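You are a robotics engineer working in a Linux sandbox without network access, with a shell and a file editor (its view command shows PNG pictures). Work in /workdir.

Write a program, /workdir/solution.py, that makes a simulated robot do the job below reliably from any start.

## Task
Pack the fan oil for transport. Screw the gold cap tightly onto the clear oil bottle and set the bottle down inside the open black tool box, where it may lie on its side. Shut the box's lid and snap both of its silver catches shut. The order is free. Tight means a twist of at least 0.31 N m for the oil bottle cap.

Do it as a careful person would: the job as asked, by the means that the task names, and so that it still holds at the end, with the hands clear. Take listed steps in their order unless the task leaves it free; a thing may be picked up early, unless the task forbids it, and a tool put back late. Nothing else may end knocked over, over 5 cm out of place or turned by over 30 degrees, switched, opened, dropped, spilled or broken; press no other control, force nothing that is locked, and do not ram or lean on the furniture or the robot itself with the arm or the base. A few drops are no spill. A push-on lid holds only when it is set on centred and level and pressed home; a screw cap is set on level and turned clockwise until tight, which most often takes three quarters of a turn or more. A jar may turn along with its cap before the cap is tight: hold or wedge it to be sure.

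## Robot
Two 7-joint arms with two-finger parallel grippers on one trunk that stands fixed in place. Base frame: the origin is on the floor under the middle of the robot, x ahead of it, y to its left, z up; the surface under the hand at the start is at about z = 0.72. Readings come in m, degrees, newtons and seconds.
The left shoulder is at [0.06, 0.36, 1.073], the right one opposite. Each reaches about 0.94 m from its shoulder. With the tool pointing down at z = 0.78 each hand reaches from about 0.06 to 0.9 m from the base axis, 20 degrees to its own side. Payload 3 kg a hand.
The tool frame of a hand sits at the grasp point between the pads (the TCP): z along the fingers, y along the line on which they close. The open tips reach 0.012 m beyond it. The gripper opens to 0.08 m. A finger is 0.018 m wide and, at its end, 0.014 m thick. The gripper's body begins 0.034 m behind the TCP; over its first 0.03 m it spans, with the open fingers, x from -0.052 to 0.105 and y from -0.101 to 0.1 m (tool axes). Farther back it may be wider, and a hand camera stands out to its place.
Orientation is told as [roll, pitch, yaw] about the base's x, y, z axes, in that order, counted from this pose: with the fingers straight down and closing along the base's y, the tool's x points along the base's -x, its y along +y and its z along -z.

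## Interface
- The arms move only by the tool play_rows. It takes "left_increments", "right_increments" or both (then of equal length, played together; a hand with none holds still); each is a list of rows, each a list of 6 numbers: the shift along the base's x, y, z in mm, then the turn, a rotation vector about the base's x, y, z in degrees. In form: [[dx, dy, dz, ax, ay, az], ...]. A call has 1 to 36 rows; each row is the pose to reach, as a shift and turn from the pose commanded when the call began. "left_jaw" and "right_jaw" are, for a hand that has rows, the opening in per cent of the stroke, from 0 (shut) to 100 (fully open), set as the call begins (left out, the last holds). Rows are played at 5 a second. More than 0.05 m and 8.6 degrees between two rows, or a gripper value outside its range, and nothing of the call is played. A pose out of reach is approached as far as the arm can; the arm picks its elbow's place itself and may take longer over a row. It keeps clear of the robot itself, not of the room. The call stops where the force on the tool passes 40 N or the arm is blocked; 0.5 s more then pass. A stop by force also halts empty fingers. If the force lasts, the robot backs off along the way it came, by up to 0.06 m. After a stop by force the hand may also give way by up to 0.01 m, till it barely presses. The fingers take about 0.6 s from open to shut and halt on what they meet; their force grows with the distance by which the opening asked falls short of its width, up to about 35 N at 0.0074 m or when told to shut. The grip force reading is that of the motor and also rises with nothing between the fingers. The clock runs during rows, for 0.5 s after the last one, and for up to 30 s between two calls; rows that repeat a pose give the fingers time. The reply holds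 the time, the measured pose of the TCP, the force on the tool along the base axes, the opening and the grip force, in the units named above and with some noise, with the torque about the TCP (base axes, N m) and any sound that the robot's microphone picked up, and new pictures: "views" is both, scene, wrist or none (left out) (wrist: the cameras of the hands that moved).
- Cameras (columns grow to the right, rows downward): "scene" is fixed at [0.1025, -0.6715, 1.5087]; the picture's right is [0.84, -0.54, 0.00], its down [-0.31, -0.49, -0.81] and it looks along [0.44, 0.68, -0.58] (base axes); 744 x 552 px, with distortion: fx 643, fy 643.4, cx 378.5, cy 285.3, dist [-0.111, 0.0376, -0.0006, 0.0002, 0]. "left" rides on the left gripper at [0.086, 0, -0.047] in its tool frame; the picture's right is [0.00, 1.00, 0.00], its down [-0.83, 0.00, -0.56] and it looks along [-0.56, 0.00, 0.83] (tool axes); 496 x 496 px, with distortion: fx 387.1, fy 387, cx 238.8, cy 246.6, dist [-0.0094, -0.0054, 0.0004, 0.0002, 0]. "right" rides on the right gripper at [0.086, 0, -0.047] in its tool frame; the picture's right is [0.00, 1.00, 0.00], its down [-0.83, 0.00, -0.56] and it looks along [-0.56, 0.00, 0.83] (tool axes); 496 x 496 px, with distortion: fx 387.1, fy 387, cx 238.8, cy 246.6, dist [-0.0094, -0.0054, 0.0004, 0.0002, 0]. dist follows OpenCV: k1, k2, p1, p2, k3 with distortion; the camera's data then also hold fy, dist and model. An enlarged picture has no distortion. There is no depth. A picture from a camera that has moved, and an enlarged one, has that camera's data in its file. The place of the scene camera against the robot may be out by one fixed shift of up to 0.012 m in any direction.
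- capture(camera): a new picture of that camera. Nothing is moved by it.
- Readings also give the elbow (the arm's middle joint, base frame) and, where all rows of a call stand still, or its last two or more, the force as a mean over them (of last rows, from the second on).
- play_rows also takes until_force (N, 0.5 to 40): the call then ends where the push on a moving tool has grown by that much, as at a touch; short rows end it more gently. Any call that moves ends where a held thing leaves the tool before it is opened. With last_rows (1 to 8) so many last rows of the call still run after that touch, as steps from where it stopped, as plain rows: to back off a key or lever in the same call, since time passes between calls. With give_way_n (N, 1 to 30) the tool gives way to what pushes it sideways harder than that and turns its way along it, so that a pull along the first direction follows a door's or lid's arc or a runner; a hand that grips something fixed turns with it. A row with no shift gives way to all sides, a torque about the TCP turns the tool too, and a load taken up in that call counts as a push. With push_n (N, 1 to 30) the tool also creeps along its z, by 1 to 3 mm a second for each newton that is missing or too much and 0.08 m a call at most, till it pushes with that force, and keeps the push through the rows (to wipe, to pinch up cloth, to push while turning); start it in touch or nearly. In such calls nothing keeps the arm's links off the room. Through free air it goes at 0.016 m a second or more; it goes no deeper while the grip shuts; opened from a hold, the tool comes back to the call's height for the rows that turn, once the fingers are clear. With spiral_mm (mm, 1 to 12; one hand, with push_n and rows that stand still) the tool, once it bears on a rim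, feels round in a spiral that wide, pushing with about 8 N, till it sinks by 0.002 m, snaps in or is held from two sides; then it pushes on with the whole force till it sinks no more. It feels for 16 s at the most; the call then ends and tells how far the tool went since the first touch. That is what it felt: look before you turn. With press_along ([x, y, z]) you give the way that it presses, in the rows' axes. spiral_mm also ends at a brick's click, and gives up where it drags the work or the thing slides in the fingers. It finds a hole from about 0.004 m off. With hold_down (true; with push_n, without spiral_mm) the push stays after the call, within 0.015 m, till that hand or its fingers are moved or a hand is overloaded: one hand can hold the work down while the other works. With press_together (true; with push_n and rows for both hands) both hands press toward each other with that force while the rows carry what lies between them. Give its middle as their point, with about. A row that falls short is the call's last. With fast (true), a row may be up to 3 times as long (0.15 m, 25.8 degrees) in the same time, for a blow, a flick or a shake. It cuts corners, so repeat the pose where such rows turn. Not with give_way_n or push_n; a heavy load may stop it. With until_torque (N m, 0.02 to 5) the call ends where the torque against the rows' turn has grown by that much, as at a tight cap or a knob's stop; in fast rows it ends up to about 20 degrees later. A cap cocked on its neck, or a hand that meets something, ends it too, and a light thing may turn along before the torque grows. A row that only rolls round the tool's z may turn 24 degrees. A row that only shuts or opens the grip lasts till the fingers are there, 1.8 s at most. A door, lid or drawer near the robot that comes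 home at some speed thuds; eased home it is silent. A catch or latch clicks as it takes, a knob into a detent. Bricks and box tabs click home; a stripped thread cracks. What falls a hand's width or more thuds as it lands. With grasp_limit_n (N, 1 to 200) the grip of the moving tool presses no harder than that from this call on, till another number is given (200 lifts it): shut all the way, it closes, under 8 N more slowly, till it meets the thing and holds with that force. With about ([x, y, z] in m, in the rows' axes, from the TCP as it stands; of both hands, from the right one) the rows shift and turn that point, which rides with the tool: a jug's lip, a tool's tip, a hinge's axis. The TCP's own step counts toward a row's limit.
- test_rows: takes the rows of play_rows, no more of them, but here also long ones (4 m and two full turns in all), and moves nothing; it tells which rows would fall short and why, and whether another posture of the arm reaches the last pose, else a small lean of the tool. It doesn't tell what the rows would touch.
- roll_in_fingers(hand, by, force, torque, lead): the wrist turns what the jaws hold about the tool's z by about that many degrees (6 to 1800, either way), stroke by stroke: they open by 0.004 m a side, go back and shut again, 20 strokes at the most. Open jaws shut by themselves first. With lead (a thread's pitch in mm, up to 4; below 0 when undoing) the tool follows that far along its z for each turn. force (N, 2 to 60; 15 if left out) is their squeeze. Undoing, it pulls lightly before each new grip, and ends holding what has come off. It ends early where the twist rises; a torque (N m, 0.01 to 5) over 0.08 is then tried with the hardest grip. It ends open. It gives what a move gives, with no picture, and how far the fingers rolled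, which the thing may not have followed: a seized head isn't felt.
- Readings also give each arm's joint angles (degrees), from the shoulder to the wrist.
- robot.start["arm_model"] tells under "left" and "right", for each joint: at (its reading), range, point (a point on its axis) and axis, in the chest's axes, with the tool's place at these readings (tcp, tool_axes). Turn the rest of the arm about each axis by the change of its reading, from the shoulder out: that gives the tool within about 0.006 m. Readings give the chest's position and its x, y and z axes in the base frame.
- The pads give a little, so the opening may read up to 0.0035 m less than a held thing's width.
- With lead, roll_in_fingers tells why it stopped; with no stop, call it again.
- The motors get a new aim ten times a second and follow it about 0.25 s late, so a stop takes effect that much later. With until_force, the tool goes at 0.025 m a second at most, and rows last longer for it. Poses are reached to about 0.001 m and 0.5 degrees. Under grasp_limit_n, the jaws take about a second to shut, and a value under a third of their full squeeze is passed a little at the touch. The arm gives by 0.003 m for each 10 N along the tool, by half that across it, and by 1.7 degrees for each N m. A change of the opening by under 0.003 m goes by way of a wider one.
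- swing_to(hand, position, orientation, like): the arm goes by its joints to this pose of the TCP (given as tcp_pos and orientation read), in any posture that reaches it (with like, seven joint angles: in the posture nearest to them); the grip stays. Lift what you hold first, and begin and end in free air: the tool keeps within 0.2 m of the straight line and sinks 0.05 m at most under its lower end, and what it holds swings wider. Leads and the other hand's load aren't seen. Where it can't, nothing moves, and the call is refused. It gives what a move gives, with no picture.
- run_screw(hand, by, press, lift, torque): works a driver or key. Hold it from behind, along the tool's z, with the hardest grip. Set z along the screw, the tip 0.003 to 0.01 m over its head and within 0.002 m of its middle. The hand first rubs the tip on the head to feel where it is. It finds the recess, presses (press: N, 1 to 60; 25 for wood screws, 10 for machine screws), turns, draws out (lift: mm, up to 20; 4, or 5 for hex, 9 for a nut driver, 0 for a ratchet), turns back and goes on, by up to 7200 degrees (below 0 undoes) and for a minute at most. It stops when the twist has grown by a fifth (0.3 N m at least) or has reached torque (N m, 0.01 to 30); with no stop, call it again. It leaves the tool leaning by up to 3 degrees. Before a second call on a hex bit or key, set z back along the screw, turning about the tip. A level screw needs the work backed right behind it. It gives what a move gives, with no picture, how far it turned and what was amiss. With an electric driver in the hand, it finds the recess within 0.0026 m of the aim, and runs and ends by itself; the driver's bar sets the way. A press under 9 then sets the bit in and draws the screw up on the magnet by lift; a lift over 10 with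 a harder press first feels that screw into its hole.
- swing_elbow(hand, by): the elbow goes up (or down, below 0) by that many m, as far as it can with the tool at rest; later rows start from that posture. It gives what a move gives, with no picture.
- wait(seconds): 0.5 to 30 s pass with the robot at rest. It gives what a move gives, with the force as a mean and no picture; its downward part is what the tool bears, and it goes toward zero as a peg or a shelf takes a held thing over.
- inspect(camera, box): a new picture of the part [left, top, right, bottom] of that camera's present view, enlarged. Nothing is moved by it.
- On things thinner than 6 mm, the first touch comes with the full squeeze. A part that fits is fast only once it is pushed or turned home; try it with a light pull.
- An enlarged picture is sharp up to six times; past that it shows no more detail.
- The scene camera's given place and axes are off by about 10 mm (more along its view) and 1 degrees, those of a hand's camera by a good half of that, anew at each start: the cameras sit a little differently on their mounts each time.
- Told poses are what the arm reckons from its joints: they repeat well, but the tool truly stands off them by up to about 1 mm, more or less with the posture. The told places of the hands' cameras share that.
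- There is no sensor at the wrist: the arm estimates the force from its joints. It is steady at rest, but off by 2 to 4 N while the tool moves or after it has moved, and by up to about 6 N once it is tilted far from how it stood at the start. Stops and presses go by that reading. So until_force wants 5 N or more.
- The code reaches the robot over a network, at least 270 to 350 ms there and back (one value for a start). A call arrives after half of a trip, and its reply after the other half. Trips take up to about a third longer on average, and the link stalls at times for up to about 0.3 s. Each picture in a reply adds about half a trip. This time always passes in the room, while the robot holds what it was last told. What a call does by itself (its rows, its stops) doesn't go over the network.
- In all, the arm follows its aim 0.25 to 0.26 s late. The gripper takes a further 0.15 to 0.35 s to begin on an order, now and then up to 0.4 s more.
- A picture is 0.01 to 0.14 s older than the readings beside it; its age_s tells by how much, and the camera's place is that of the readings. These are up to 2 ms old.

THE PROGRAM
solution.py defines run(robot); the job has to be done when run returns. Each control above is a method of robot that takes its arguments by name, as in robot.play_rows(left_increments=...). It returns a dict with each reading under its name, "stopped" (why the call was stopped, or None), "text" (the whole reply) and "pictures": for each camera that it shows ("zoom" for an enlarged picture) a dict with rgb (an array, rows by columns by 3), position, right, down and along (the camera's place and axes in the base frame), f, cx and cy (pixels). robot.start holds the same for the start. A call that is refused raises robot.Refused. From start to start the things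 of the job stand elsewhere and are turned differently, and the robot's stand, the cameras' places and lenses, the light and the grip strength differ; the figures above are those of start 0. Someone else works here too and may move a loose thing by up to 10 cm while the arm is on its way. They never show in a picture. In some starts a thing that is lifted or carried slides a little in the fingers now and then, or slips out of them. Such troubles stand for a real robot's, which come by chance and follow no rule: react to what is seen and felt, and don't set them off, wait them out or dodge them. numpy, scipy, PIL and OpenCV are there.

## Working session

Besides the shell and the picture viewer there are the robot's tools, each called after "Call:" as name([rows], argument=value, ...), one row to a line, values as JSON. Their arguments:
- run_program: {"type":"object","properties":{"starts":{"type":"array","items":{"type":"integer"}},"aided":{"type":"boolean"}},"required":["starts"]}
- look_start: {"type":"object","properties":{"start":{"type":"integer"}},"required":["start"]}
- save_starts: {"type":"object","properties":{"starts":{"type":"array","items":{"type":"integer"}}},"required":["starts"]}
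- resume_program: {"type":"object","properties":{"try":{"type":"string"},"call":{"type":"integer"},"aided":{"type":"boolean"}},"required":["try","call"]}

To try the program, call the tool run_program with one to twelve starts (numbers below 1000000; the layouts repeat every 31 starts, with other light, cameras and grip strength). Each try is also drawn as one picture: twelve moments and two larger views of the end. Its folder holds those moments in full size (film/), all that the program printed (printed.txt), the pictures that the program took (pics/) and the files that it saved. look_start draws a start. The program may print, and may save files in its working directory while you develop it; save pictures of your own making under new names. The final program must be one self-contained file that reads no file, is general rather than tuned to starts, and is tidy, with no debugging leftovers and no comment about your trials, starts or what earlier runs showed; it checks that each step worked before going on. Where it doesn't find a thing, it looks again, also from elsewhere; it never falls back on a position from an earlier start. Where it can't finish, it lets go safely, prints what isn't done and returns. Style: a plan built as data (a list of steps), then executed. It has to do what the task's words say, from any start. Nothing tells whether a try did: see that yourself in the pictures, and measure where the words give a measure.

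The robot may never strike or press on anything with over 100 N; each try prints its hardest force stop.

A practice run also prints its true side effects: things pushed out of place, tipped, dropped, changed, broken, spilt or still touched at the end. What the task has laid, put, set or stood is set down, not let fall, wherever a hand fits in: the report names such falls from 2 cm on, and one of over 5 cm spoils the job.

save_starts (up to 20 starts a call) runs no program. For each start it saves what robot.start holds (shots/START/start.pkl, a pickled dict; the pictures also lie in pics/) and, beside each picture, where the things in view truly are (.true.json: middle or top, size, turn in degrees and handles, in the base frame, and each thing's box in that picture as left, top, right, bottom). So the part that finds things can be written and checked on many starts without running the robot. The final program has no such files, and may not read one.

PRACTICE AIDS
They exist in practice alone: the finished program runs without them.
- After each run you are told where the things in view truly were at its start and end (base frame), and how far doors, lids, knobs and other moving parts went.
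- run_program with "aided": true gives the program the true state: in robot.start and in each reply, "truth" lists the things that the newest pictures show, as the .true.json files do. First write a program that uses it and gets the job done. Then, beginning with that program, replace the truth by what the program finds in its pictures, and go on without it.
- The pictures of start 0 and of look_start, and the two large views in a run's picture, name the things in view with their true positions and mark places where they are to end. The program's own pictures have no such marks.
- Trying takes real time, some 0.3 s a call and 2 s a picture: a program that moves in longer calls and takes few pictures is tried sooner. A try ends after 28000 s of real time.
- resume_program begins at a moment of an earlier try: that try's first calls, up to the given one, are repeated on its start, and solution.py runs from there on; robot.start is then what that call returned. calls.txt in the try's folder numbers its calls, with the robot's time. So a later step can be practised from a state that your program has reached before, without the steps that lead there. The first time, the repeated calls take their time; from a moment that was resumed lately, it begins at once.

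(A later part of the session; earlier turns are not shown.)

```bash
cd /workdir && ls && wc -l src/* && cat build.sh && cat src/a_head.py
```

```text
build.sh
dev
pics
runs
shots
solution.py
src
start0
  258 src/a_head.py
  430 src/b_vision.py
  213 src/c_arms.py
  126 src/d_hand.py
  115 src/e_ways.py
  630 src/f_job.py
 1772 total
#!/bin/bash
# dev build: ./build.sh [hookfile]; final build: ./build.sh final
cd /workdir
if [ "$1" = final ]; then cat src/[a-z]_*.py | grep -v '^ *note(' > solution.py; else cat src/[a-z]_*.py dev/wrap.py $1 > solution.py; fi
python3 -c "import ast;ast.parse(open('solution.py').read())" && wc -l solution.py; python3 -m pyflakes solution.py 2>/dev/null
"""Pack the fan oil: cap the bottle, stand it in the tool box, shut the lid, snap the catches.

The left hand starts the cap on the standing bottle. The right hand lifts the bottle by its
cap and tightens it while the left hand holds the body, then stands it in the box. The lid is
lowered between open fingers and each catch is pushed up until it clicks.

Units are metres, degrees and newtons; places are in the base frame unless said otherwise.
"""
import contextlib
import heapq
import itertools
import warnings
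from dataclasses import dataclass, replace
from functools import cached_property, partial
from operator import itemgetter
from typing import Callable, NamedTuple

import cv2
import numpy as np
from scipy import ndimage
from scipy.optimize import least_squares
from scipy.spatial.transform import Rotation

# ---------------------------------------------------------------- sizes

HANDS = ("left", "right")
UP = np.array([0.0, 0.0, 1.0])
TABLE_Z = 0.72
TABLE_AREA = ((0.28, 1.0), (-0.65, 0.7))      # x and y between which things are looked for

JAW_STROKE = 0.08
TIP = 0.012                                   # the fingertips reach this far beyond the TCP
FINGER_HALF_WIDTH = 0.009

CAP_RADIUS, CAP_HEIGHT = 0.0123, 0.024
BOTTLE_RADIUS, BOTTLE_HEIGHT = 0.0195, 0.133
BOTTLE_PROFILE = ((0.0175, 0.0), (0.0195, 0.003), (0.0195, 0.098), (0.0175, 0.104))
RING_RADIUS, RING_HEIGHT = 0.0123, 0.110      # the gold ring at the foot of the neck
NECK_RADIUS = 0.0105
THREAD_HEIGHT = 0.1155                        # of the cap's rim where the thread begins
CAP_ON_BOTTLE = 0.125                         # the height of the cap's middle when it is screwed down
TIGHT_TORQUE = 0.31

BOX_HALF_LENGTH, BOX_HALF_WIDTH, BOX_HEIGHT = 0.2, 0.105, 0.123
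BOX_FLOOR = 0.004
LID_THICKNESS, LID_OPEN = 0.056, 105.0
CATCH_PLACES = (-0.112, 0.112)                # along the box's front
CATCH_PIVOT = (0.108, 0.103)                  # before the box's middle, above the table
CATCH_LENGTH, CATCH_HALF_WIDTH = 0.048, 0.023

# ---------------------------------------------------------------- geometry

FINGERS_DOWN = np.diag([-1.0, 1.0, -1.0])


class Pose(NamedTuple):
    """A place and three axes (the columns of R)."""
    p: np.ndarray
    R: np.ndarray

    def __matmul__(self, inner):
        """A pose that is given in this frame, in the base frame."""
        return Pose(self.to_base(inner.p), self.R @ inner.R)

    def rows(self, index):
        return Pose(self.p[index], self.R[index])

    def shifted(self, shift):
        return Pose(self.p + shift, self.R)

    def to_base(self, points):
        return self.p + np.asarray(points) @ self.R.T

    def from_base(self, points):
        return (np.asarray(points) - self.p) @ self.R


def unit(v):
    return v / np.maximum(np.linalg.norm(v, axis=-1, keepdims=True), 1e-12)


def turn(axis, degrees):
    return Rotation.from_rotvec(unit(np.asarray(axis, float)) * degrees, degrees=True).as_matrix()


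def turn_between(before, after):
    """The rotation vector, in degrees about the base axes, from one set of axes to another."""
    return Rotation.from_matrix(after @ before.swapaxes(-1, -2)).as_rotvec(degrees=True)


def heading(degrees):
    return turn(UP, degrees)[:, 0]


def bearing(v):
    return float(np.degrees(np.arctan2(v[1], v[0])))


def level_distance(a, b):
    return np.linalg.norm((a - b)[..., :2], axis=-1)


def above(place, height):
    """The point at this height over a place on the table."""
    return np.array([place[0], place[1], TABLE_Z + height])


def pointing_down(yaw, lean=0.0):
    """Tool axes whose camera looks toward yaw; a lean swings the tips toward the camera."""
    return turn(UP, yaw) @ turn([0, 1, 0], lean) @ FINGERS_DOWN


def between(start, end, step, angle):
    """Poses evenly spread along the straight way from start (left out) to end."""
    shift, twist = end.p - start.p, turn_between(start.R, end.R)
    count = int(np.ceil(max(np.linalg.norm(shift, axis=-1).max() / step,
                            np.linalg.norm(twist, axis=-1).max() / angle, 1)))
    return [Pose(start.p + shift * t, Rotation.from_rotvec(twist * t, degrees=True).as_matrix() @ start.R)
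            for t in np.arange(1, count + 1) / count]


def through(poses, step=0.02, angle=8.0):
    """The way through these poses, without the first, in short steps."""
    return [pose for a, b in zip(poses, poses[1:]) for pose in between(a, b, step, angle)]


def revolved(profile, count=48):
    """Points on the surface of revolution about z with these (radius, height) pairs."""
    a = np.linspace(0, 2 * np.pi, count, endpoint=False)
    return np.vstack([np.c_[r * np.cos(a), r * np.sin(a), np.full(count, z)] for r, z in profile])


def grid(area, step):
    """The points of a level grid, as an array of rows (x) by columns (y) by 3, at z = 0."""
    x, y = np.meshgrid(*(np.arange(lo, hi + step / 2, step) for lo, hi in area), indexing="ij")
    return np.stack([x, y, np.zeros_like(x)], -1)


def around(place, reach):
    return [(middle - reach, middle + reach) for middle in place[:2]]


def best_of(points, score):
    index = np.unravel_index(np.argmax(score), score.shape)
    return points[index], float(score[index])


class Block(NamedTuple):
    """A solid cuboid between two corners of a frame, grown all round by a radius."""
    frame: Pose
    low: tuple
    high: tuple
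    radius: float = 0.0

    def corners(self):
        ends = zip(np.array(self.low) - self.radius, np.array(self.high) + self.radius)
        return self.frame.to_base(list(itertools.product(*ends)))

    def balls(self):
        """Rows of centre and radius of balls that fill the block."""
        sides = [np.linspace(low, high, int(np.ceil((high - low) / 0.025)) + 1)
                 for low, high in zip(self.low, self.high)]
        centres = self.frame.to_base(list(itertools.product(*sides)))
        return np.c_[centres, np.full(len(centres), self.radius)]

    def distance(self, points):
        local = self.frame.from_base(points)
        x, y, z = np.moveaxis(np.maximum(np.array(self.low) - local, local - np.array(self.high)), -1, 0)
        outside = np.sqrt(np.maximum(x, 0) ** 2 + np.maximum(y, 0) ** 2 + np.maximum(z, 0) ** 2)
        return outside + np.minimum(np.maximum(np.maximum(x, y), z), 0) - self.radius


def along(place, axis):
    """A frame at this place whose z is the axis."""
    return Pose(np.asarray(place, float), Rotation.align_vectors(unit(axis), UP)[0].as_matrix())


def capsule(start, end, radius):
    return Block(along(start, end - start), (0, 0, 0), (0, 0, np.linalg.norm(end - start)), radius)


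@dataclass(frozen=True)
class ToolBox:
    """The box's frame has x along its length and y toward its hinge; the lid's is on the hinge."""
    x: float
    y: float
    yaw: float
    lid: float = LID_OPEN

    @cached_property
    def frame(self):
        return Pose(above((self.x, self.y), 0), turn(UP, self.yaw))

    @cached_property
    def lid_frame(self):
        hinge = self.frame.to_base([0, BOX_HALF_WIDTH + 0.001, BOX_HEIGHT + 0.001])
        return Pose(hinge, self.frame.R @ turn([1, 0, 0], -self.lid))

    def moved(self, along, across, turned):
        x, y, _ = self.frame.to_base([along, across, 0])
        return ToolBox(x, y, self.yaw + turned, self.lid)

    def holds(self, point):
        return self.body_block().distance(above(point, BOX_HEIGHT / 2)) < -0.008

    def standing(self, place):
        """The pose of a bottle that stands at this place, in the box or on the table."""
        return along(above(place, BOX_FLOOR * self.holds(place)), UP)

    def catch_frame(self, place):
        """On a catch's pivot, with y pointing away from the box."""
        pivot = self.frame.to_base([place, -CATCH_PIVOT[0], CATCH_PIVOT[1]])
        return Pose(pivot, turn(UP, self.yaw + 180))

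    def body_block(self):
        return Block(self.frame, (-BOX_HALF_LENGTH, -BOX_HALF_WIDTH, 0),
                     (BOX_HALF_LENGTH, BOX_HALF_WIDTH, BOX_HEIGHT))

    def wall_blocks(self):
        """The four walls, and the floor with the tools that lie on it."""
        x, y = BOX_HALF_LENGTH - 0.003, BOX_HALF_WIDTH - 0.003
        walls = [((-x, s * y, 0), (x, s * y, BOX_HEIGHT - 0.003)) for s in (-1, 1)]
        walls += [((s * x, -y, 0), (s * x, y, BOX_HEIGHT - 0.003)) for s in (-1, 1)]
        return [Block(self.frame, low, high, 0.003) for low, high in (*walls, ((-x, -y, 0), (x, y, 0.09)))]

    def lid_blocks(self):
        r, width = 0.008, 2 * BOX_HALF_WIDTH + 0.001
        shell = Block(self.lid_frame, (r - BOX_HALF_LENGTH, r - width, r),
                      (BOX_HALF_LENGTH - r, -r, LID_THICKNESS - r), r)
        ledge = Block(self.lid_frame, (-0.135, -width - 0.006, 0), (0.135, -width, 0.02))
        handle = Block(self.lid_frame, (-0.08, -0.12, 0.05), (0.08, -0.092, 0.087))
        return [shell, ledge, handle]

    def catch_blocks(self):
        return [Block(self.catch_frame(place), (-CATCH_HALF_WIDTH, 0, -0.008),
                      (CATCH_HALF_WIDTH, CATCH_LENGTH, 0.024)) for place in CATCH_PLACES]

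    def blocks(self):
        return [*self.wall_blocks(), *self.lid_blocks(), *self.catch_blocks()]

    def hulls(self):
        """Sets of points whose convex hulls are the dark of the box's opening and of its lid."""
        hulls = [self.frame.to_base(OPENING_POINTS), self.lid_frame.to_base(LID_POINTS)]
        return hulls if self.lid else [np.vstack(hulls)]


def box_shell(profile, corner=0.013):
    """Points round the box's plan whose corners have these (radius, height) pairs."""
    middles = np.array([[sx * (BOX_HALF_LENGTH - corner), sy * (BOX_HALF_WIDTH - corner), 0]
                        for sx in (-1, 1) for sy in (-1, 1)])
    return (middles[:, None] + revolved(profile, 8)).reshape(-1, 3)


OPENING_POINTS = box_shell(((0.01, BOX_HEIGHT - 0.001),))
LID_POINTS = box_shell(((0.01, 0.001), (0.01, LID_THICKNESS - 0.01), (0.007, LID_THICKNESS - 0.004),
                        (0.001, LID_THICKNESS - 0.001))) - [0, BOX_HALF_WIDTH + 0.001, 0]
```

```bash
cd /workdir && cat src/f_job.py | head -420
```

```text
# ---------------------------------------------------------------- what is known

CAPPED = "the cap is set on the bottle"
SCREWED = "the cap is screwed down"
TIGHT = "the cap is tight"
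STOWED = "the bottle is in the box"
SHUT = "the lid is shut"
SNAPPED = ("the left catch is shut", "the right catch is shut")

UNSEEN = Block(ORIGIN, (0.25, -2, 0), (2, 2, 1.08))     # all that may stand on the table
CAMERA_PLACE, CAMERA_AXIS = np.array([0.086, 0, -0.047]), np.array([-0.56, 0, 0.83])


class Job:
    """The two hands, what they have found out, and what they have done."""

    def __init__(self, robot):
        self.hands = self.left, self.right = [Hand(robot, name) for name in HANDS]
        self.done = set()
        self.surveys = 0
        self.views = []             # of the last survey
        self.on_table = []          # places where things were seen to stand
        self.box = None
        self.bottle = None          # its foot and axis, while it is out of the hands
        self.cap = None             # its middle and axis, while it lies loose

    def mark(self, fact, true):
        self.done = self.done | {fact} if true else self.done - {fact}

    def other(self, hand):
        return self.right if hand is self.left else self.left

    def fixtures(self, ground=SMALL_THINGS):
        return [*FIXTURES, ground, *(self.box.blocks() if self.box else [UNSEEN])]

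    def standing_bottle(self):
        return [bottle_block(self.bottle)] if self.bottle else []

    def room(self, hand, ground=SMALL_THINGS, bottle=True):
        """What the hand's arm has to keep clear of."""
        other = self.other(hand)
        blocks = self.fixtures(ground) + other.arm.blocks(other.posture, other.parts)
        return blocks + self.standing_bottle() if bottle else blocks

    def astray(self, place):
        """How far a place lies outside the part of the table that is known to be there."""
        known = cv2.convexHull(np.array(self.on_table, np.float32)[:, :2].copy())
        return max(-cv2.pointPolygonTest(known, place[:2].tolist(), True), 0.0)

    def cramped(self, place):
        """A cost for standing the bottle near the box or near where the table may end."""
        gap = clearance(self.box.blocks(), place + np.outer([0.1, 0.2, 0.3], UP), 0)
        return ramp(gap, 0.16, 0.03) + self.astray(place) / 0.03 if gap > 0.035 else np.inf

    def free_spots(self):
        """Places on the table where the bottle can be stood, each with a cost."""
        places = grid(TABLE_AREA, 0.01) + above((0, 0), 0)
        free = free_room(self.views, self.box, places + 0.005 * UP, 0.01)
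        for place, room in zip(places[::2, ::2].reshape(-1, 3), free[::2, ::2].ravel()):
            if room > 0.035 and self.astray(place) < 0.04 and np.isfinite(self.cramped(place)):
                yield place, self.cramped(place) + ramp(room, 0.08, 0)

    def park(self, *hands):
        for hand in hands:
            if np.abs(hand.posture - hand.home).max() > 3:
                hand.travel(hand.home, self.room(hand))

    def best_hand(self, options, fixed, opening, moving=None):
        """The hand that does one of the options best once the other is parked, and its move or None."""
        plans = [(hand, hand.plan(options, fixed + other.arm.blocks(other.home, other.parts), opening, moving=moving))
                 for hand, other in itertools.permutations(self.hands)]
        note("hands", [plan[1] and plan[1].cost for plan in plans])
        return min(plans, key=lambda plan: plan[1].cost if plan[1] else np.inf)

    def lanes(self, hand, goal):
        """For each of a few heights, the best clear way for the tool's load to a goal, with its cost."""
        start, room = hand.pose, self.room(hand)
        hanging = start.p[2] - start.to_base(hand.load.frame.p)[2]
        corners = self.box.frame.to_base([[x, y, 0] for x in (-0.25, 0.25) for y in (-0.2, 0.08, 0.26)])
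        for level in {max(TABLE_Z + hanging + height, goal[2]) for height in (0.06, 0.15, 0.19, 0.37)}:
            lanes = []
            for first, second in itertools.product([start.p, *corners], [goal, *corners]):
                places = np.array([(x, y, level) for x, y, _ in (start.p, first, second, goal)])
                length = np.linalg.norm(np.diff(places, axis=0), axis=1).sum()
                lanes.append((places, 10 * (level - hanging - TABLE_Z) * (0.2 + length)
                              + 10 * max(map(self.astray, places))))
            for places, cost in sorted(lanes, key=itemgetter(1)):
                points = np.vstack(np.linspace(places[:-1], places[1:], 25))
                tools = Pose(points, np.tile(start.R, (len(points), 1, 1)))
                if tool_clearance(room, tools, [hand.load]).min() > 0.015:
                    yield np.array([start.p, *places, goal]), cost
                    break

    def approach(self, hand, move):
        """Takes the hand to the beginning of a move, and gives the move's way.

        A load is carried slowly, as low as it can be, and over the table.
        """
        require(move, f"the {hand.name} hand can't get there")
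        goal = move.way[0]
        if hand.load:
            options = [Option(turning_along(places, hand.pose.R, goal.R, turns), cost + abs(turns))
                       for places, cost in self.lanes(hand, goal.p) for turns in (-1, 0, 1)]
            carry = hand.plan(options, self.room(hand, TABLE), onward=True)
            note("carry", len(options), carry and (carry.cost, max(pose.p[2] for pose in carry.way), np.round(carry.last - move.first)))
            if carry:
                hand.go(*carry.way[1:])
                note("carried", np.round(hand.posture - move.first))
                if hand.plan([Option(move.way)], move.room, onward=True):
                    return move.way
        hand.travel(move.first, self.room(hand))
        return move.way

    def bring_up(self, hand, move, opening):
        """Parks the other hand and takes this one, opened so wide, to the beginning of a move. Gives its way."""
        self.park(self.other(hand))
        hand.grip(opening)
        return self.approach(hand, move)

    def look_at(self, hand, point, distance, sides, leans=(0,)):
        """Yields views of a point from those of these sides that the hand can reach."""
        self.park(self.other(hand))
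        for side in sides:
            options = []
            for yaw, lean in itertools.product((-40, -20, 0, 20, 40), leans):
                R = pointing_down(side + yaw, lean)
                eye = point - distance * R @ CAMERA_AXIS
                if not behind_box(eye, point, self.box) and not behind(self.standing_bottle(), eye, point):
                    options.append(Option([Pose(eye - R @ CAMERA_PLACE, R)], abs(yaw) / 100))
            move = hand.plan(options, self.room(hand))
            if move:
                self.approach(hand, move)
                yield hand.look()


# ---------------------------------------------------------------- steps: looking

SURVEY = ((0.50, 0.45, -65, 0), (0.56, 0.22, 0, 28), (0.50, 0.02, 60, 0), (0.37, 0.22, 0, 0))
SURVEY_SHIFTS = ((0, 0, 0), (0.06, 0.08, -25), (0.03, -0.08, 25))


def survey(job):
    """Looks over the table with both hand cameras, each time from somewhat different places."""
    ahead, aside, turned = SURVEY_SHIFTS[job.surveys % len(SURVEY_SHIFTS)]
    job.views, job.surveys = [], job.surveys + 1
    for hand in job.hands:
        views = [hand.look()]
        for x, y, yaw, lean in SURVEY:
            pose = Pose(np.array([x + ahead, hand.side * (y + aside) - 0.03, 1.24]),
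                        pointing_down(hand.side * (yaw + turned), lean))
            move = hand.plan([Option([pose])], job.room(hand))
            if move:
                job.approach(hand, move)
                views.append(hand.look())
        job.park(hand)
        if not hand.mount.any():
            hand.mount = calibrate(views)
        job.views += [view.remounted(hand.mount) for view in views]


def locate_box(job, views):
    fits = [refind_box(views, replace(job.box, lid=lid)) for lid in (0, LID_OPEN)] if job.box else [find_box(views)]
    box, share = max(fits, key=itemgetter(1))
    note("box", box, [fit[1] for fit in fits])
    require(share > 0.38, "the tool box isn't seen")
    job.box = box
    job.on_table += list(box.frame.to_base([[x, y, 0] for x in (-0.18, 0.18) for y in (-0.09, 0.09)]))
    job.mark(SHUT, box.lid == 0)


def find_things(job):
    survey(job)
    locate_box(job, job.views)
    job.bottle = job.cap = None
    if SHUT in job.done:
        return
    middle, gold = find_cap(job.views, job.box)
    note("found", middle, gold)
    require(gold > 0.45, "the cap isn't seen")
    high = middle[2] > TABLE_Z + CAP_ON_BOTTLE - 0.015
    job.mark(CAPPED, high or SCREWED in job.done)
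    job.mark(STOWED, TIGHT in job.done and job.box.holds(middle))
    if high:
        job.bottle = job.box.standing(middle)
    else:
        job.cap = along(above(middle, CAP_HEIGHT / 2), UP)
    if CAPPED not in job.done:
        place, pale = find_bottle(job.views, job.box)
        note("found", place, pale)
        require(pale > 0.6, "the bottle isn't seen")
        job.bottle = job.box.standing(place)
    job.on_table += [thing.p for thing in (job.bottle, job.cap) if thing]


def examine(job, hand, spot, middle, distance, side=0):
    """Looks at a thing on the table from one side after another until it is spotted, and gives its pose."""
    for view in job.look_at(hand, middle, distance, side + np.array([0, 180, 90, -90])):
        pose = spot(view, job.box, middle)
        if pose:
            return pose
    raise Trouble("it isn't seen from close by")


def sight(job, hand, spot, middle, heights=(0.07,)):
    """Takes a close look at a thing from two sides, and gives its middle.

    The camera's error turns with the tool, so the two sights together are free of it.
    """
    for _ in range(3):
        options = [Option([Pose(middle + height * UP, pointing_down(yaw + part * swing)) for part in (0, 1)],
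                          60 / abs(swing) + 10 * height)
                   for yaw in YAWS for swing in (-130, -70, 70, 130) for height in heights]
        sights = []
        for pose in job.approach(hand, hand.plan(options, job.room(hand))):
            hand.go(pose)
            view = hand.look()
            middle = spot(view, job.box, middle)
            require(middle is not None, "it is no longer there")
            if level_distance(middle, pose.p) > 0.012:
                break
            sights.append((middle, view.tool.R))
        else:
            (first, first_axes), (middle, axes) = sights
            error = np.linalg.solve((first_axes - axes)[:2, :2], (first - middle)[:2])
            note("bias", error, middle - axes[:, :2] @ error)
            if np.linalg.norm(error) < 0.007:
                return middle - axes[:, :2] @ error
    raise Trouble("the sights don't agree")


def sight_capped_bottle(job, hand):
    """Gives the middle of the cap on the standing bottle."""
    job.park(job.other(hand))
    middle = sight(job, hand, spot_cap, job.bottle.p + CAP_ON_BOTTLE * UP, (0.07, 0.13, 0.2))
    job.bottle = job.box.standing(middle)
    return middle


def look_at_box(job):
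    views = list(job.look_at(job.right, job.box.frame.to_base([0, 0, 0.19]), 0.42, (-60, 60), (0, 15)))
    locate_box(job, views)
    return views


# ---------------------------------------------------------------- steps: the cap

def take(job, hand, move, radius=CAP_RADIUS):
    """Goes down the first leg of a move and shuts the fingers on a round thing. Gives the move's way."""
    way = over, grip, *_ = job.bring_up(hand, move, 2 * radius + SLACK)
    hand.go(grip.shifted(0.03 * unit(over.p - grip.p)))
    require(not hand.touch(grip), "the fingers met something")
    hand.settle(grip)
    hand.grip(0)
    note("take", hand.pose.p - grip.p, hand.width)
    require(hand.holds(radius), "the fingers missed")
    return way


def plan_on_table(job, options, radius=CAP_RADIUS):
    return job.best_hand(options, job.fixtures(TABLE) + job.standing_bottle(), 2 * radius + SLACK)


def move_on_table(job, hand, move, radius=CAP_RADIUS):
    """Takes a round thing along a move, lowers it until it bears, and lets go. Gives the place of the grip."""
    _, _, *way, clear = take(job, hand, move, radius)
    hand.go(*way, step=0.01, angle=5)
    note(hand.look() and "")
    require(hand.holds(radius) and hand.touch(way[-1].shifted(-0.025 * UP)), "it didn't come along")
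    hand.release(clear)
    return way[-1].p


def make_room_at_cap(job):
    """Where the open bottle stands too close to the cap for a hand, it is moved aside just over the table."""
    if level_distance(job.bottle.p, job.cap.p) > 0.08:
        return
    foot = above(sight(job, job.left, spot_ring, above(job.bottle.p, RING_HEIGHT)), 0)
    passing = min(0.045, level_distance(foot, job.cap.p) - 0.001)
    spots = [(place, cost) for place, cost in job.free_spots() if level_distance(place, job.cap.p) > 0.1
             and level_distance(np.linspace(foot, place), job.cap.p).min() > passing]
    grips = [Pose(foot + NECK_GRIP * UP, pointing_down(yaw)) for yaw in YAWS]
    job.bottle = None
    hand, move = plan_on_table(job, shifting_ways(grips, spots), NECK_RADIUS)
    job.bottle = job.box.standing(move_on_table(job, hand, move, NECK_RADIUS))


def stand_cap_up(job):
    """Tips a cap that has fallen over, a quarter turn at a time, until it stands on its rim."""
    for _ in range(5):
        cap = examine(job, job.left, spot_loose_cap, job.cap.p, 0.2)
        if abs(cap.R[2, 2]) < 0.5:
            cap = examine(job, job.left, spot_loose_cap, cap.p, 0.2, side=bearing(cap.R[:, 2]))
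        job.cap = cap
        if cap.R[2, 2] > 0.5:
            return
        yaws = YAWS[::2] if cap.R[2, 2] < -0.5 else [bearing(cap.R[:, 2])]
        options = [option for yaw in yaws for option in raising_ways(cap.p, yaw, 0, 62, [(cap.p + 0.004 * UP, 0)])]
        move_on_table(job, *plan_on_table(job, options))
    raise Trouble("the cap doesn't come to stand on its rim")


def pick_cap(job):
    hand = job.left
    hand.grip(CAP_OPENING)
    middle = sight(job, hand, spot_cap, job.cap.p, (0.07, 0.11, 0.15))
    grips = [(Pose(middle + CAP_GRIP * UP, pointing_down(yaw, lean)), lean)
             for yaw in YAWS for lean in (-20, -10, 0, 12, 24, 34)]
    options = [Option([grip.shifted(0.06 * UP), grip], abs(lean) / 40) for grip, lean in grips]
    take(job, hand, hand.plan(options, job.room(hand, TABLE)))
    tool = hand.taken_at = hand.pose
    hand.load, job.cap = cap_block(along(tool.from_base(middle) * [1, 0, 1], UP @ tool.R)), None


def feel_for_neck(hand, seat):
    """Dabs the held cap down wherever the neck most likely is, until it goes over the neck."""
    places = grid(around(seat.p, 0.005), 0.0002) + seat.p * UP
    likely = np.exp(-np.linalg.norm(places - seat.p, axis=-1) / 0.0015)
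    height = 0.028
    for _ in range(30):
        place, _ = best_of(places, ndimage.uniform_filter(likely, 7))
        hand.settle(Pose(place + (height + 0.0075) * UP, seat.R), within=0.0006)
        hand.play([hand.pose.shifted(-(height + 0.0155) * UP)], step=0.003, until_force=6)
        note("seat", hand.pose.p - seat.p)
        height = hand.pose.p[2] - seat.p[2]
        if height < BOTTLE_HEIGHT - THREAD_HEIGHT - 0.004:
            return height > -0.005
        likely *= np.maximum(ramp(level_distance(places, hand.pose.p), 0.0005, 0.0011), 0.03)
        hand.play([hand.pose.shifted(0.006 * UP)])
    return False


def set_cap_on(job):
    hand = job.left
    ring = sight(job, hand, spot_ring, above(job.bottle.p, RING_HEIGHT))
    job.bottle = job.box.standing(ring)
    held = hand.load.frame
    lean = np.degrees(np.arctan2(held.R[0, 2], -held.R[2, 2]))
    seats = [Pose(above(ring, THREAD_HEIGHT + CAP_HEIGHT / 2) - R @ held.p, R)
             for R in (pointing_down(yaw, lean) for yaw in YAWS)]
    options = [Option([seat.shifted(0.045 * UP), seat]) for seat in seats]
    over, seat = job.approach(hand, hand.plan(options, job.room(hand, bottle=False), CAP_OPENING))
    note(hand.look() and "")
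    require(feel_for_neck(hand, seat), "the cap didn't go over the neck")
    hand.let_go()
    hand.go(over)
    job.done.add(CAPPED)


def screw_cap_down(job):
    """Turns the cap, pressing lightly, through the three quarters of a turn that its thread takes."""
    hand, turned = job.left, 0
    while turned < 270:
        place = sight_capped_bottle(job, hand) + 0.008 * UP
        options = [option for size in (280, 140, 95, 60) for option in strokes(place, size, 0.04)]
        _, start, halfway, *_ = take(job, hand, hand.plan(options, job.room(hand, bottle=False), CAP_OPENING))
        half = turn_between(start.R, halfway.R)[2]
        for _ in range(2):
            hand.play([hand.pose._replace(R=turn(UP, half) @ hand.pose.R)], push_n=8)
            note("stroke", half, hand.pose.p - start.p)
        hand.release(hand.pose.shifted(0.05 * UP), ease=0.0025)
        turned -= 2 * half
    job.done.add(SCREWED)


# ---------------------------------------------------------------- steps: the bottle

def draw_bottle_out(job, bottle):
    """Takes the lying bottle by its body to where there is more room."""
    yaw = bearing(bottle.R[:, 2])
    grips = [Pose(bottle.to_base(length * UP) + 0.001 * UP, pointing_down(yaw + facing, lean))
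             for length in (0.06, 0.04, 0.02) for facing in (0, 180) for lean in (0, -15, 15, 30, 45)]
    hand, move = plan_on_table(job, shifting_ways(grips, job.free_spots(), (0, -60, 60)), BOTTLE_RADIUS)
    move_on_table(job, hand, move, BOTTLE_RADIUS)
    _, grip, *_, last, _ = move.way
    return last.to_base(grip.from_base(bottle.to_base(CAP_ON_BOTTLE * UP)))


def stand_bottle_up(job):
    """Raises the capped bottle if it has fallen over."""
    for _ in range(4):
        if job.bottle:
            return
        hand = min(job.hands, key=lambda hand: level_distance(hand.arm.points[0], job.cap.p))
        bottle = examine(job, hand, spot_lying_bottle, job.cap.p, 0.3)
        places = [above(bottle.to_base(length * UP), 0) for length in (0.02, 0.06, 0.11)]
        job.on_table.append(places[1])
        spots = [(place, job.cramped(place)) for place in places]
        hand, move = plan_on_table(job, raising_ways(bottle.p, bearing(bottle.R[:, 2]), CAP_ON_BOTTLE, 90, spots))
        if move:
            job.bottle = job.box.standing(move_on_table(job, hand, move))
        else:
            job.cap = along(draw_bottle_out(job, bottle), UP)
    require(job.bottle, "there is no room to raise the bottle")


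def pick_bottle(job, hand):
    middle = sight_capped_bottle(job, hand)
    options = [Option([Pose(middle + rise * UP, pointing_down(yaw)) for rise in (0.055, 0)]) for yaw in YAWS]
    take(job, hand, hand.plan(options, job.room(hand, bottle=False), CAP_OPENING))
    hand.taken_at = hand.pose
    hand.load, job.bottle = bottle_block(along(CAP_ON_BOTTLE * UP, -UP)), None


def check_bottle_hangs(job, hand):
    view = hand.look()
    job.mark(SCREWED, shows_bottle(view, view.tool @ hand.load.frame))
    require(SCREWED in job.done, "the bottle didn't come along with its cap")


def set_down(job, hand, options):
    """Lowers the load along the best of the options until it bears, and lets go. Gives its pose."""
    _, down = job.approach(hand, hand.plan(options, job.room(hand, TABLE), CAP_OPENING))
    note(hand.look() and "")
    require(hand.touch(down.shifted(-0.012 * UP)), "nothing bears the load")
    require(hand.pose.p[2] < down.p[2] + 0.025, "something is in the way")
    note("down", hand.pose.p - down.p)
    thing = hand.pose @ hand.load.frame
    hand.release(down.shifted(0.06 * UP))
    return thing
```

```bash
cd /workdir && cat src/f_job.py | tail -n +420; cat src/e_ways.py
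```

```text
def stand_bottle(job, hand, spots, rise):
    """Stands the held bottle on the best of these (place, cost) spots, coming from rise over it."""
    options = [Option([Pose(spot - R @ hand.load.frame.p + height * UP, R) for height in (rise, 0)], cost)
               for spot, cost in sorted(spots, key=itemgetter(1))[:16] for R in map(pointing_down, YAWS)]
    job.bottle = job.box.standing(set_down(job, hand, options).p)


def bring_bottle_near(job):
    """Where the right hand can't well get at the bottle, the left one stands it where it can."""
    def in_reach(place):
        move = job.right.plan(strokes(place + CAP_ON_BOTTLE * UP, 70, 0.075), job.fixtures())
        return move and move.cost < 1.9

    if in_reach(job.bottle.p):
        return
    shoulder = job.right.arm.points[0]
    spots = sorted(((place, cost + ramp(level_distance(place, shoulder), 0.68, 0.8))
                    for place, cost in job.free_spots() if level_distance(place, shoulder) < 0.77), key=itemgetter(1))
    spots = list(itertools.islice((spot for spot in spots if in_reach(spot[0])), 4))
    require(spots, "there is no free place for the bottle between the hands")
    pick_bottle(job, job.left)
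    stand_bottle(job, job.left, spots, 0.06)


def plan_tightening(job):
    """Moves for the left hand to hold the hanging bottle and for the right one to turn its cap."""
    left, right, plans = job.left, job.right, []
    here = right.pose.p
    places = [above(place, height) for place in grid(around(here, 0.21), 0.07).reshape(-1, 3)
              for height in (0.17, 0.26)]
    costs = [3 * np.linalg.norm(place - here) + 5 * (place - here)[2] + 10 * job.astray(place) for place in places]
    fixed = job.fixtures()
    for cost, place in sorted(zip(costs, places), key=itemgetter(0)):
        hold = left.plan([Option([level_grip(place - back * heading(yaw), yaw) for back in (0.11, 0)])
                          for yaw in YAWS], fixed, JAW_STROKE)
        twist = hold and right.plan(strokes(place + (CAP_ON_BOTTLE - BODY_GRIP) * UP, TWIST_STROKE),
                                    fixed + left.arm.blocks(hold.last, GRIPPER), CAP_OPENING)
        if twist:
            plans.append((hold.cost + twist.cost + cost, hold, twist))
        if len(plans) > 5:
            break
    require(plans, "there is no room for both hands at the bottle")
    note("tighten plans", [plan[0] for plan in plans])
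    return min(plans, key=itemgetter(0))[1:]


def twist_cap(hand, start):
    """Turns the cap bit by bit, taking new grips as needed, and yields the twist that the two arms feel."""
    for stroke in range(6):
        if stroke:
            hand.grip(0.036)
            hand.go(start, angle=20)
            hand.grip(0)
        readings = []
        for angle in range(0, TWIST_STROKE + 1, 6):
            if not hand.play([Pose(start.p, turn(UP, -angle) @ start.R)] * 4):
                break
            readings.append((hand.reply["right_ft_torque"][2] - hand.reply["left_ft_torque"][2]) / 2)
            yield readings[-1] - readings[0]


def tighten_cap(job):
    """Twists on well past the first reading over the mark, since one reading may be the arm's own friction."""
    left, right = job.hands
    hold, twist = plan_tightening(job)
    start, *_ = job.approach(right, twist)
    right.go(start)
    check_bottle_hangs(job, right)
    left.grip(JAW_STROKE)
    back, grip = job.approach(left, hold)
    left.go(grip)
    left.grip(0)
    require(left.holds(BOTTLE_RADIUS), "the left hand missed the bottle")
    bottle, right.load, twists = right.load, None, []
    for felt in twist_cap(right, start):
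        twists.append(felt)
        hard = [value for value in twists if value > TIGHT_TORQUE]
        if len(hard) >= 10 or min(twists[-2:]) > 2.2 * TIGHT_TORQUE:
            print(f"The cap took a twist of {np.median(hard):.2f} N m.")
            job.done.add(TIGHT)
            break
    note("twists", np.round(twists, 2))
    right.load = bottle
    right.play([Pose(start.p, turn(UP, 2) @ right.pose.R)] * 2)
    left.grip(JAW_STROKE)
    left.go(back)
    note(left.look() and "")
    job.park(left)
    require(TIGHT in job.done, "the cap doesn't get tight")


def stow_bottle(job):
    floor = job.box.frame.to_base(grid(((-0.19, 0.19), (-0.094, 0.094)), 0.004) + BOX_FLOOR * UP)
    free = free_room(job.views, job.box, floor + 0.004 * UP, 0.004)
    peaks = (free > 0.028) & (free == ndimage.maximum_filter(free, 7))
    spots = [(spot, (0.045 - room) / 0.03 + np.linalg.norm(spot - job.right.pose.p))
             for spot, room in zip(floor[peaks], free[peaks])]
    require(spots, "there is no free place in the box")
    stand_bottle(job, job.right, spots, BOX_HEIGHT + 0.025)
    middle, gold = find_cap([job.right.look(), *look_at_box(job)], job.box)
    note("stowed", job.box.frame.from_base(job.bottle.p), job.box.frame.from_base(middle), gold)
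    require(gold > 0.45 and job.box.holds(middle), "the bottle isn't seen in the box")
    job.done.add(STOWED)


# ---------------------------------------------------------------- steps: the box

def check_lid(job):
    look_at_box(job)
    require(SHUT in job.done, "the lid is open")


def shut_lid(job):
    angles = np.linspace(LID_OPEN, 10, 17)
    moving = [replace(job.box, lid=angle).blocks() for angle in (angles[0], *angles, angles[-1])]
    hand, move = job.best_hand(lid_ways(job.box, angles), [*FIXTURES, SMALL_THINGS], JAW_STROKE, moving)
    way = job.bring_up(hand, move, JAW_STROKE)
    note(hand.look() and "")
    require(not hand.touch(way[1]), "the fingers met the lid")
    hand.go(*way[2:-1], angle=5)
    note(hand.look() and "")
    hand.go(way[-1], step=0.006)
    job.box = replace(job.box, lid=0)
    check_lid(job)


def snap_catch(job, index):
    fixed = [*FIXTURES, SMALL_THINGS, job.box.body_block(), *job.box.lid_blocks()]
    for depth in (0.014, 0.011):
        options = catch_ways(job.box.catch_frame(CATCH_PLACES[index]), depth)
        hand, move = job.best_hand(options, fixed, 0)
        way = job.bring_up(hand, move, 0)
        note(hand.look() and "")
        hand.go(way[1])
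        hand.play(way[2:], step=0.005)
        heard = hand.reply.get("heard")
        note("catch", heard, hand.reply["stopped"], hand.look() and "")
        if "click" in str(heard):
            return job.done.add(SNAPPED[index])
    raise Trouble("the catch didn't click")


def free_hands(job):
    """Puts back what the hands hold, and takes them clear."""
    for hand in job.hands:
        with contextlib.suppress(Trouble):
            hand.play([hand.pose])
        if hand.load:
            set_down(job, hand, [Option([hand.taken_at.shifted(0.06 * UP), hand.taken_at])])
        elif hand.pose.p[2] < UNSEEN.high[2]:
            hand.let_go()
            hand.play([hand.pose.shifted(-0.07 * hand.pose.R[:, 2])], step=0.01)
        job.park(hand)


# ---------------------------------------------------------------- the plan

class Step(NamedTuple):
    name: str
    action: Callable
    serves: str = ""        # the step is left out once this holds


PLAN = [
    Step("free the hands", free_hands),
    Step("find the things", find_things),
    Step("make room for a hand at the cap", make_room_at_cap, CAPPED),
    Step("see that the cap stands on its rim", stand_cap_up, CAPPED),
    Step("pick up the cap", pick_cap, CAPPED),
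    Step("set the cap on the bottle", set_cap_on, CAPPED),
    Step("screw the cap down", screw_cap_down, SCREWED),
    Step("see that the bottle stands", stand_bottle_up, STOWED),
    Step("bring the bottle near the right hand", bring_bottle_near, STOWED),
    Step("pick up the bottle", lambda job: pick_bottle(job, job.right), STOWED),
    Step("tighten the cap", tighten_cap, TIGHT),
    Step("stand the bottle in the box", stow_bottle, STOWED),
    Step("shut the lid", shut_lid, SHUT),
    Step("snap the left catch", partial(snap_catch, index=0), SNAPPED[0]),
    Step("snap the right catch", partial(snap_catch, index=1), SNAPPED[1]),
    Step("check the lid", check_lid),
    Step("take the hands clear", free_hands),
]
TRIES = 4


def run(robot):
    """Takes the steps in turn. After a trouble it begins again, leaving out what is done.

    When a step has used up its tries, only the last one is still taken.
    """
    job, steps, failed = Job(robot), list(PLAN), []
    while steps:
        step = steps.pop(0)
        try:
            if step.serves not in job.done:
                note("STEP", step.name)
                step.action(job)
        except (Trouble, robot.Refused, ValueError) as trouble:
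            print(f"Couldn't {step.name}: {trouble}")
            note("TROUBLE", trouble, _tb.format_exc() if isinstance(trouble, ValueError) else "")
            failed.append(step)
            if failed.count(step) < TRIES:
                steps = list(PLAN)
            else:
                steps = steps[-1:]
            for hand in job.hands:
                hand.variety = 0.3 * failed.count(step)
    undone = [fact for fact in (TIGHT, STOWED, SHUT, *SNAPPED) if fact not in job.done]
    print("Not achieved: " + "; ".join(undone) if undone else "The oil is packed.")
# ---------------------------------------------------------------- ways of the tool

YAWS = range(-180, 180, 15)
CAP_GRIP = 0.0055           # of the TCP over the cap's middle
SLACK = 0.024               # the fingers open this much wider than what they take
CAP_OPENING = 2 * CAP_RADIUS + SLACK
BODY_GRIP, NECK_GRIP = 0.062, 0.128     # of the TCP over the bottle's foot
TWIST_STROKE = 108


def bottle_block(bottle, height=BOTTLE_HEIGHT):
    r = 0.012
    side = (BOTTLE_RADIUS - r) * 0.85
    return Block(bottle, (-side, -side, r), (side, side, height - r), r)


def cap_block(cap):
    return Block(cap, (0, 0, 0), (0, 0, 0), CAP_RADIUS + 0.002)


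def turning_along(places, before, after, turns):
    """A way through the places on which the tool turns evenly between two sets of axes, and whole turns more."""
    places = np.vstack([np.linspace(a, b, 3, endpoint=False) for a, b in zip(places, places[1:])] + [places[-1]])
    gone = np.r_[0, np.cumsum(np.linalg.norm(np.diff(places, axis=0), axis=1) + 0.001)]
    twist = turn_between(before, after)
    return [Pose(place, turn(UP, 360 * turns * part) @ turn(twist, np.linalg.norm(twist) * part) @ before)
            for place, part in zip(places, gone / gone[-1])]


def strokes(place, size, rise=0.0):
    """Clockwise turns of the upright tool at a place, which it comes down to and leaves by rise."""
    return [Option([Pose(place + height * UP, pointing_down(yaw - part * size))
                    for height, part in ((rise, 0), (0, 0), (0, 0.5), (0, 1), (rise, 1))], 60 / size)
            for yaw in YAWS]


def shifting_ways(grips, spots, turns=(0,)):
    """Ways that take a thing just over the table until its grip is at a near one of the (place, cost) spots."""
    spots = sorted(((place, cost + 5 * level_distance(place, grips[0].p)) for place, cost in spots), key=itemgetter(1))
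    options = []
    for grip, (spot, cost), turned in itertools.product(grips, spots[:4], turns):
        end = Pose(np.array([*spot[:2], grip.p[2] + 0.006]), turn(UP, turned) @ grip.R)
        options.append(Option([grip.shifted(0.06 * UP), grip, grip.shifted(0.006 * UP), end, end.shifted(0.05 * UP)],
                              cost))
    return options


def raising_ways(foot, yaw, length, angle, spots):
    """Ways that take the cap, which is a length from a foot toward yaw, and turn that line up by an angle.

    The foot goes just over the table to one of the (place, cost) spots. The last pose is clear of the cap.
    """
    grips = [(0, lean) for lean in (20, 32, 40, 46)] + [(180, lean) for lean in (0, -10, -20)]
    options = []
    for (facing, lean), swing, (spot, cost) in itertools.product(grips, range(-150, 151, 50), spots):
        grip = Pose(length * heading(yaw) + (TABLE_Z + 0.0195 - foot[2]) * UP, pointing_down(yaw + facing, lean))
        way = [Pose(foot + part * (spot - foot) + (0.008 + 0.02 * part * (1 - part)) * UP,
                    turn(UP, swing * part ** 2) @ turn(heading(yaw - 90), angle * part)) @ grip
               for part in np.linspace(0, 1, 7)]
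        grip, clear = grip.shifted(foot), way[-1].shifted(-0.06 * way[-1].R[:, 2])
        options.append(Option([grip.shifted(0.07 * UP), grip, *way, clear], cost + abs(swing) / 300))
    return options


def level_grip(place, yaw):
    """The level tool that points toward yaw with its camera underneath."""
    return Pose(place, pointing_down(yaw, -90))


def lid_grip(place, inward, tilt, side, angle):
    """The tool in the lid's frame with open fingers over and under its edge; a tilt dips the tips.

    The upper finger reaches past the lid's round corner to pull it up. Once the lid falls by itself,
    its thin rim has to bear on the middle of the lower pad: behind the pad it would hook on.
    """
    ahead, dip = heading(inward), np.sin(np.radians(tilt))
    R = turn(np.cross(UP, ahead), tilt) @ np.c_[np.cross(side * UP, ahead), side * UP, ahead]
    slack = 0.009 + 0.035 * max(-dip, 0)
    depth = max(0.008 * ramp(angle, 70, 90) - 0.044 * dip, slack * dip)
    return Pose(np.array([*place, 0]) + R @ [0, side * (JAW_STROKE / 2 - slack), depth], R)


def lid_ways(box, angles):
    """Ways that take the lid's edge between open fingers through these angles and draw out."""
    front, end = -2 * BOX_HALF_WIDTH - 0.001, BOX_HALF_LENGTH
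    edges = [((x, front), 90) for x in (-0.165, -0.05, 0.05, 0.165)]
    edges += [((sign * end, y), 90 + 90 * sign) for sign in (-1, 1) for y in (-0.18, -0.145, -0.11)]
    frames = [replace(box, lid=angle).lid_frame for angle in angles]
    options = []
    for (place, inward), swing, first, last, side in itertools.product(
            edges, (-30, -15, 0, 15, 30), (-26, -14, 0, 14), (2, 14), (-1, 1)):
        tilts = np.interp(angles, (angles[-1], 70, angles[0]), (last, 2, first))
        way = [frame @ lid_grip(place, inward + swing, tilt, side, angle)
               for frame, angle, tilt in zip(frames, angles, tilts)]
        outside = [pose.shifted(-0.05 * pose.R[:, 2]) for pose in (way[0], way[-1])]
        options.append(Option([outside[0], *way, outside[1]], abs(swing) / 150 + abs(first) / 100 - last / 200))
    return options


def catch_ways(frame, depth):
    """Ways that sweep a catch's lip up to the box with the side of the shut fingers."""
    sweep = [(0.063, 0.06), (0.061, -0.01), (0.05, -0.012), (0.045, 0.006), (0.04, 0.018), (0.034, 0.028),
             (0.028, 0.036), (0.022, 0.042), (depth, 0.045), (0.045, 0.06)]
    options = []
    for lean, rock, roll, twist, aside in itertools.product(
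            (0, 8, 16, 25), (0, 18), (-60, -40, -20, 0, 20, 40, 60), (-14, 0, 14), (-0.012, 0, 0.012)):
        way = []
        for out, up in sweep:
            R = turn([0, 1, 0], roll) @ pointing_down(twist - 90, rock * ramp(out, 0.02, 0.06) - lean)
            way.append(frame @ Pose(np.array([aside, out, up]) + R @ [FINGER_HALF_WIDTH, 0, -0.003], R))
        awkward = abs(lean - 8) / 40 + rock / 60 + abs(roll) / 120 + abs(twist) / 40 + abs(aside) / 0.04
        options.append(Option(way, awkward))
    return options
```

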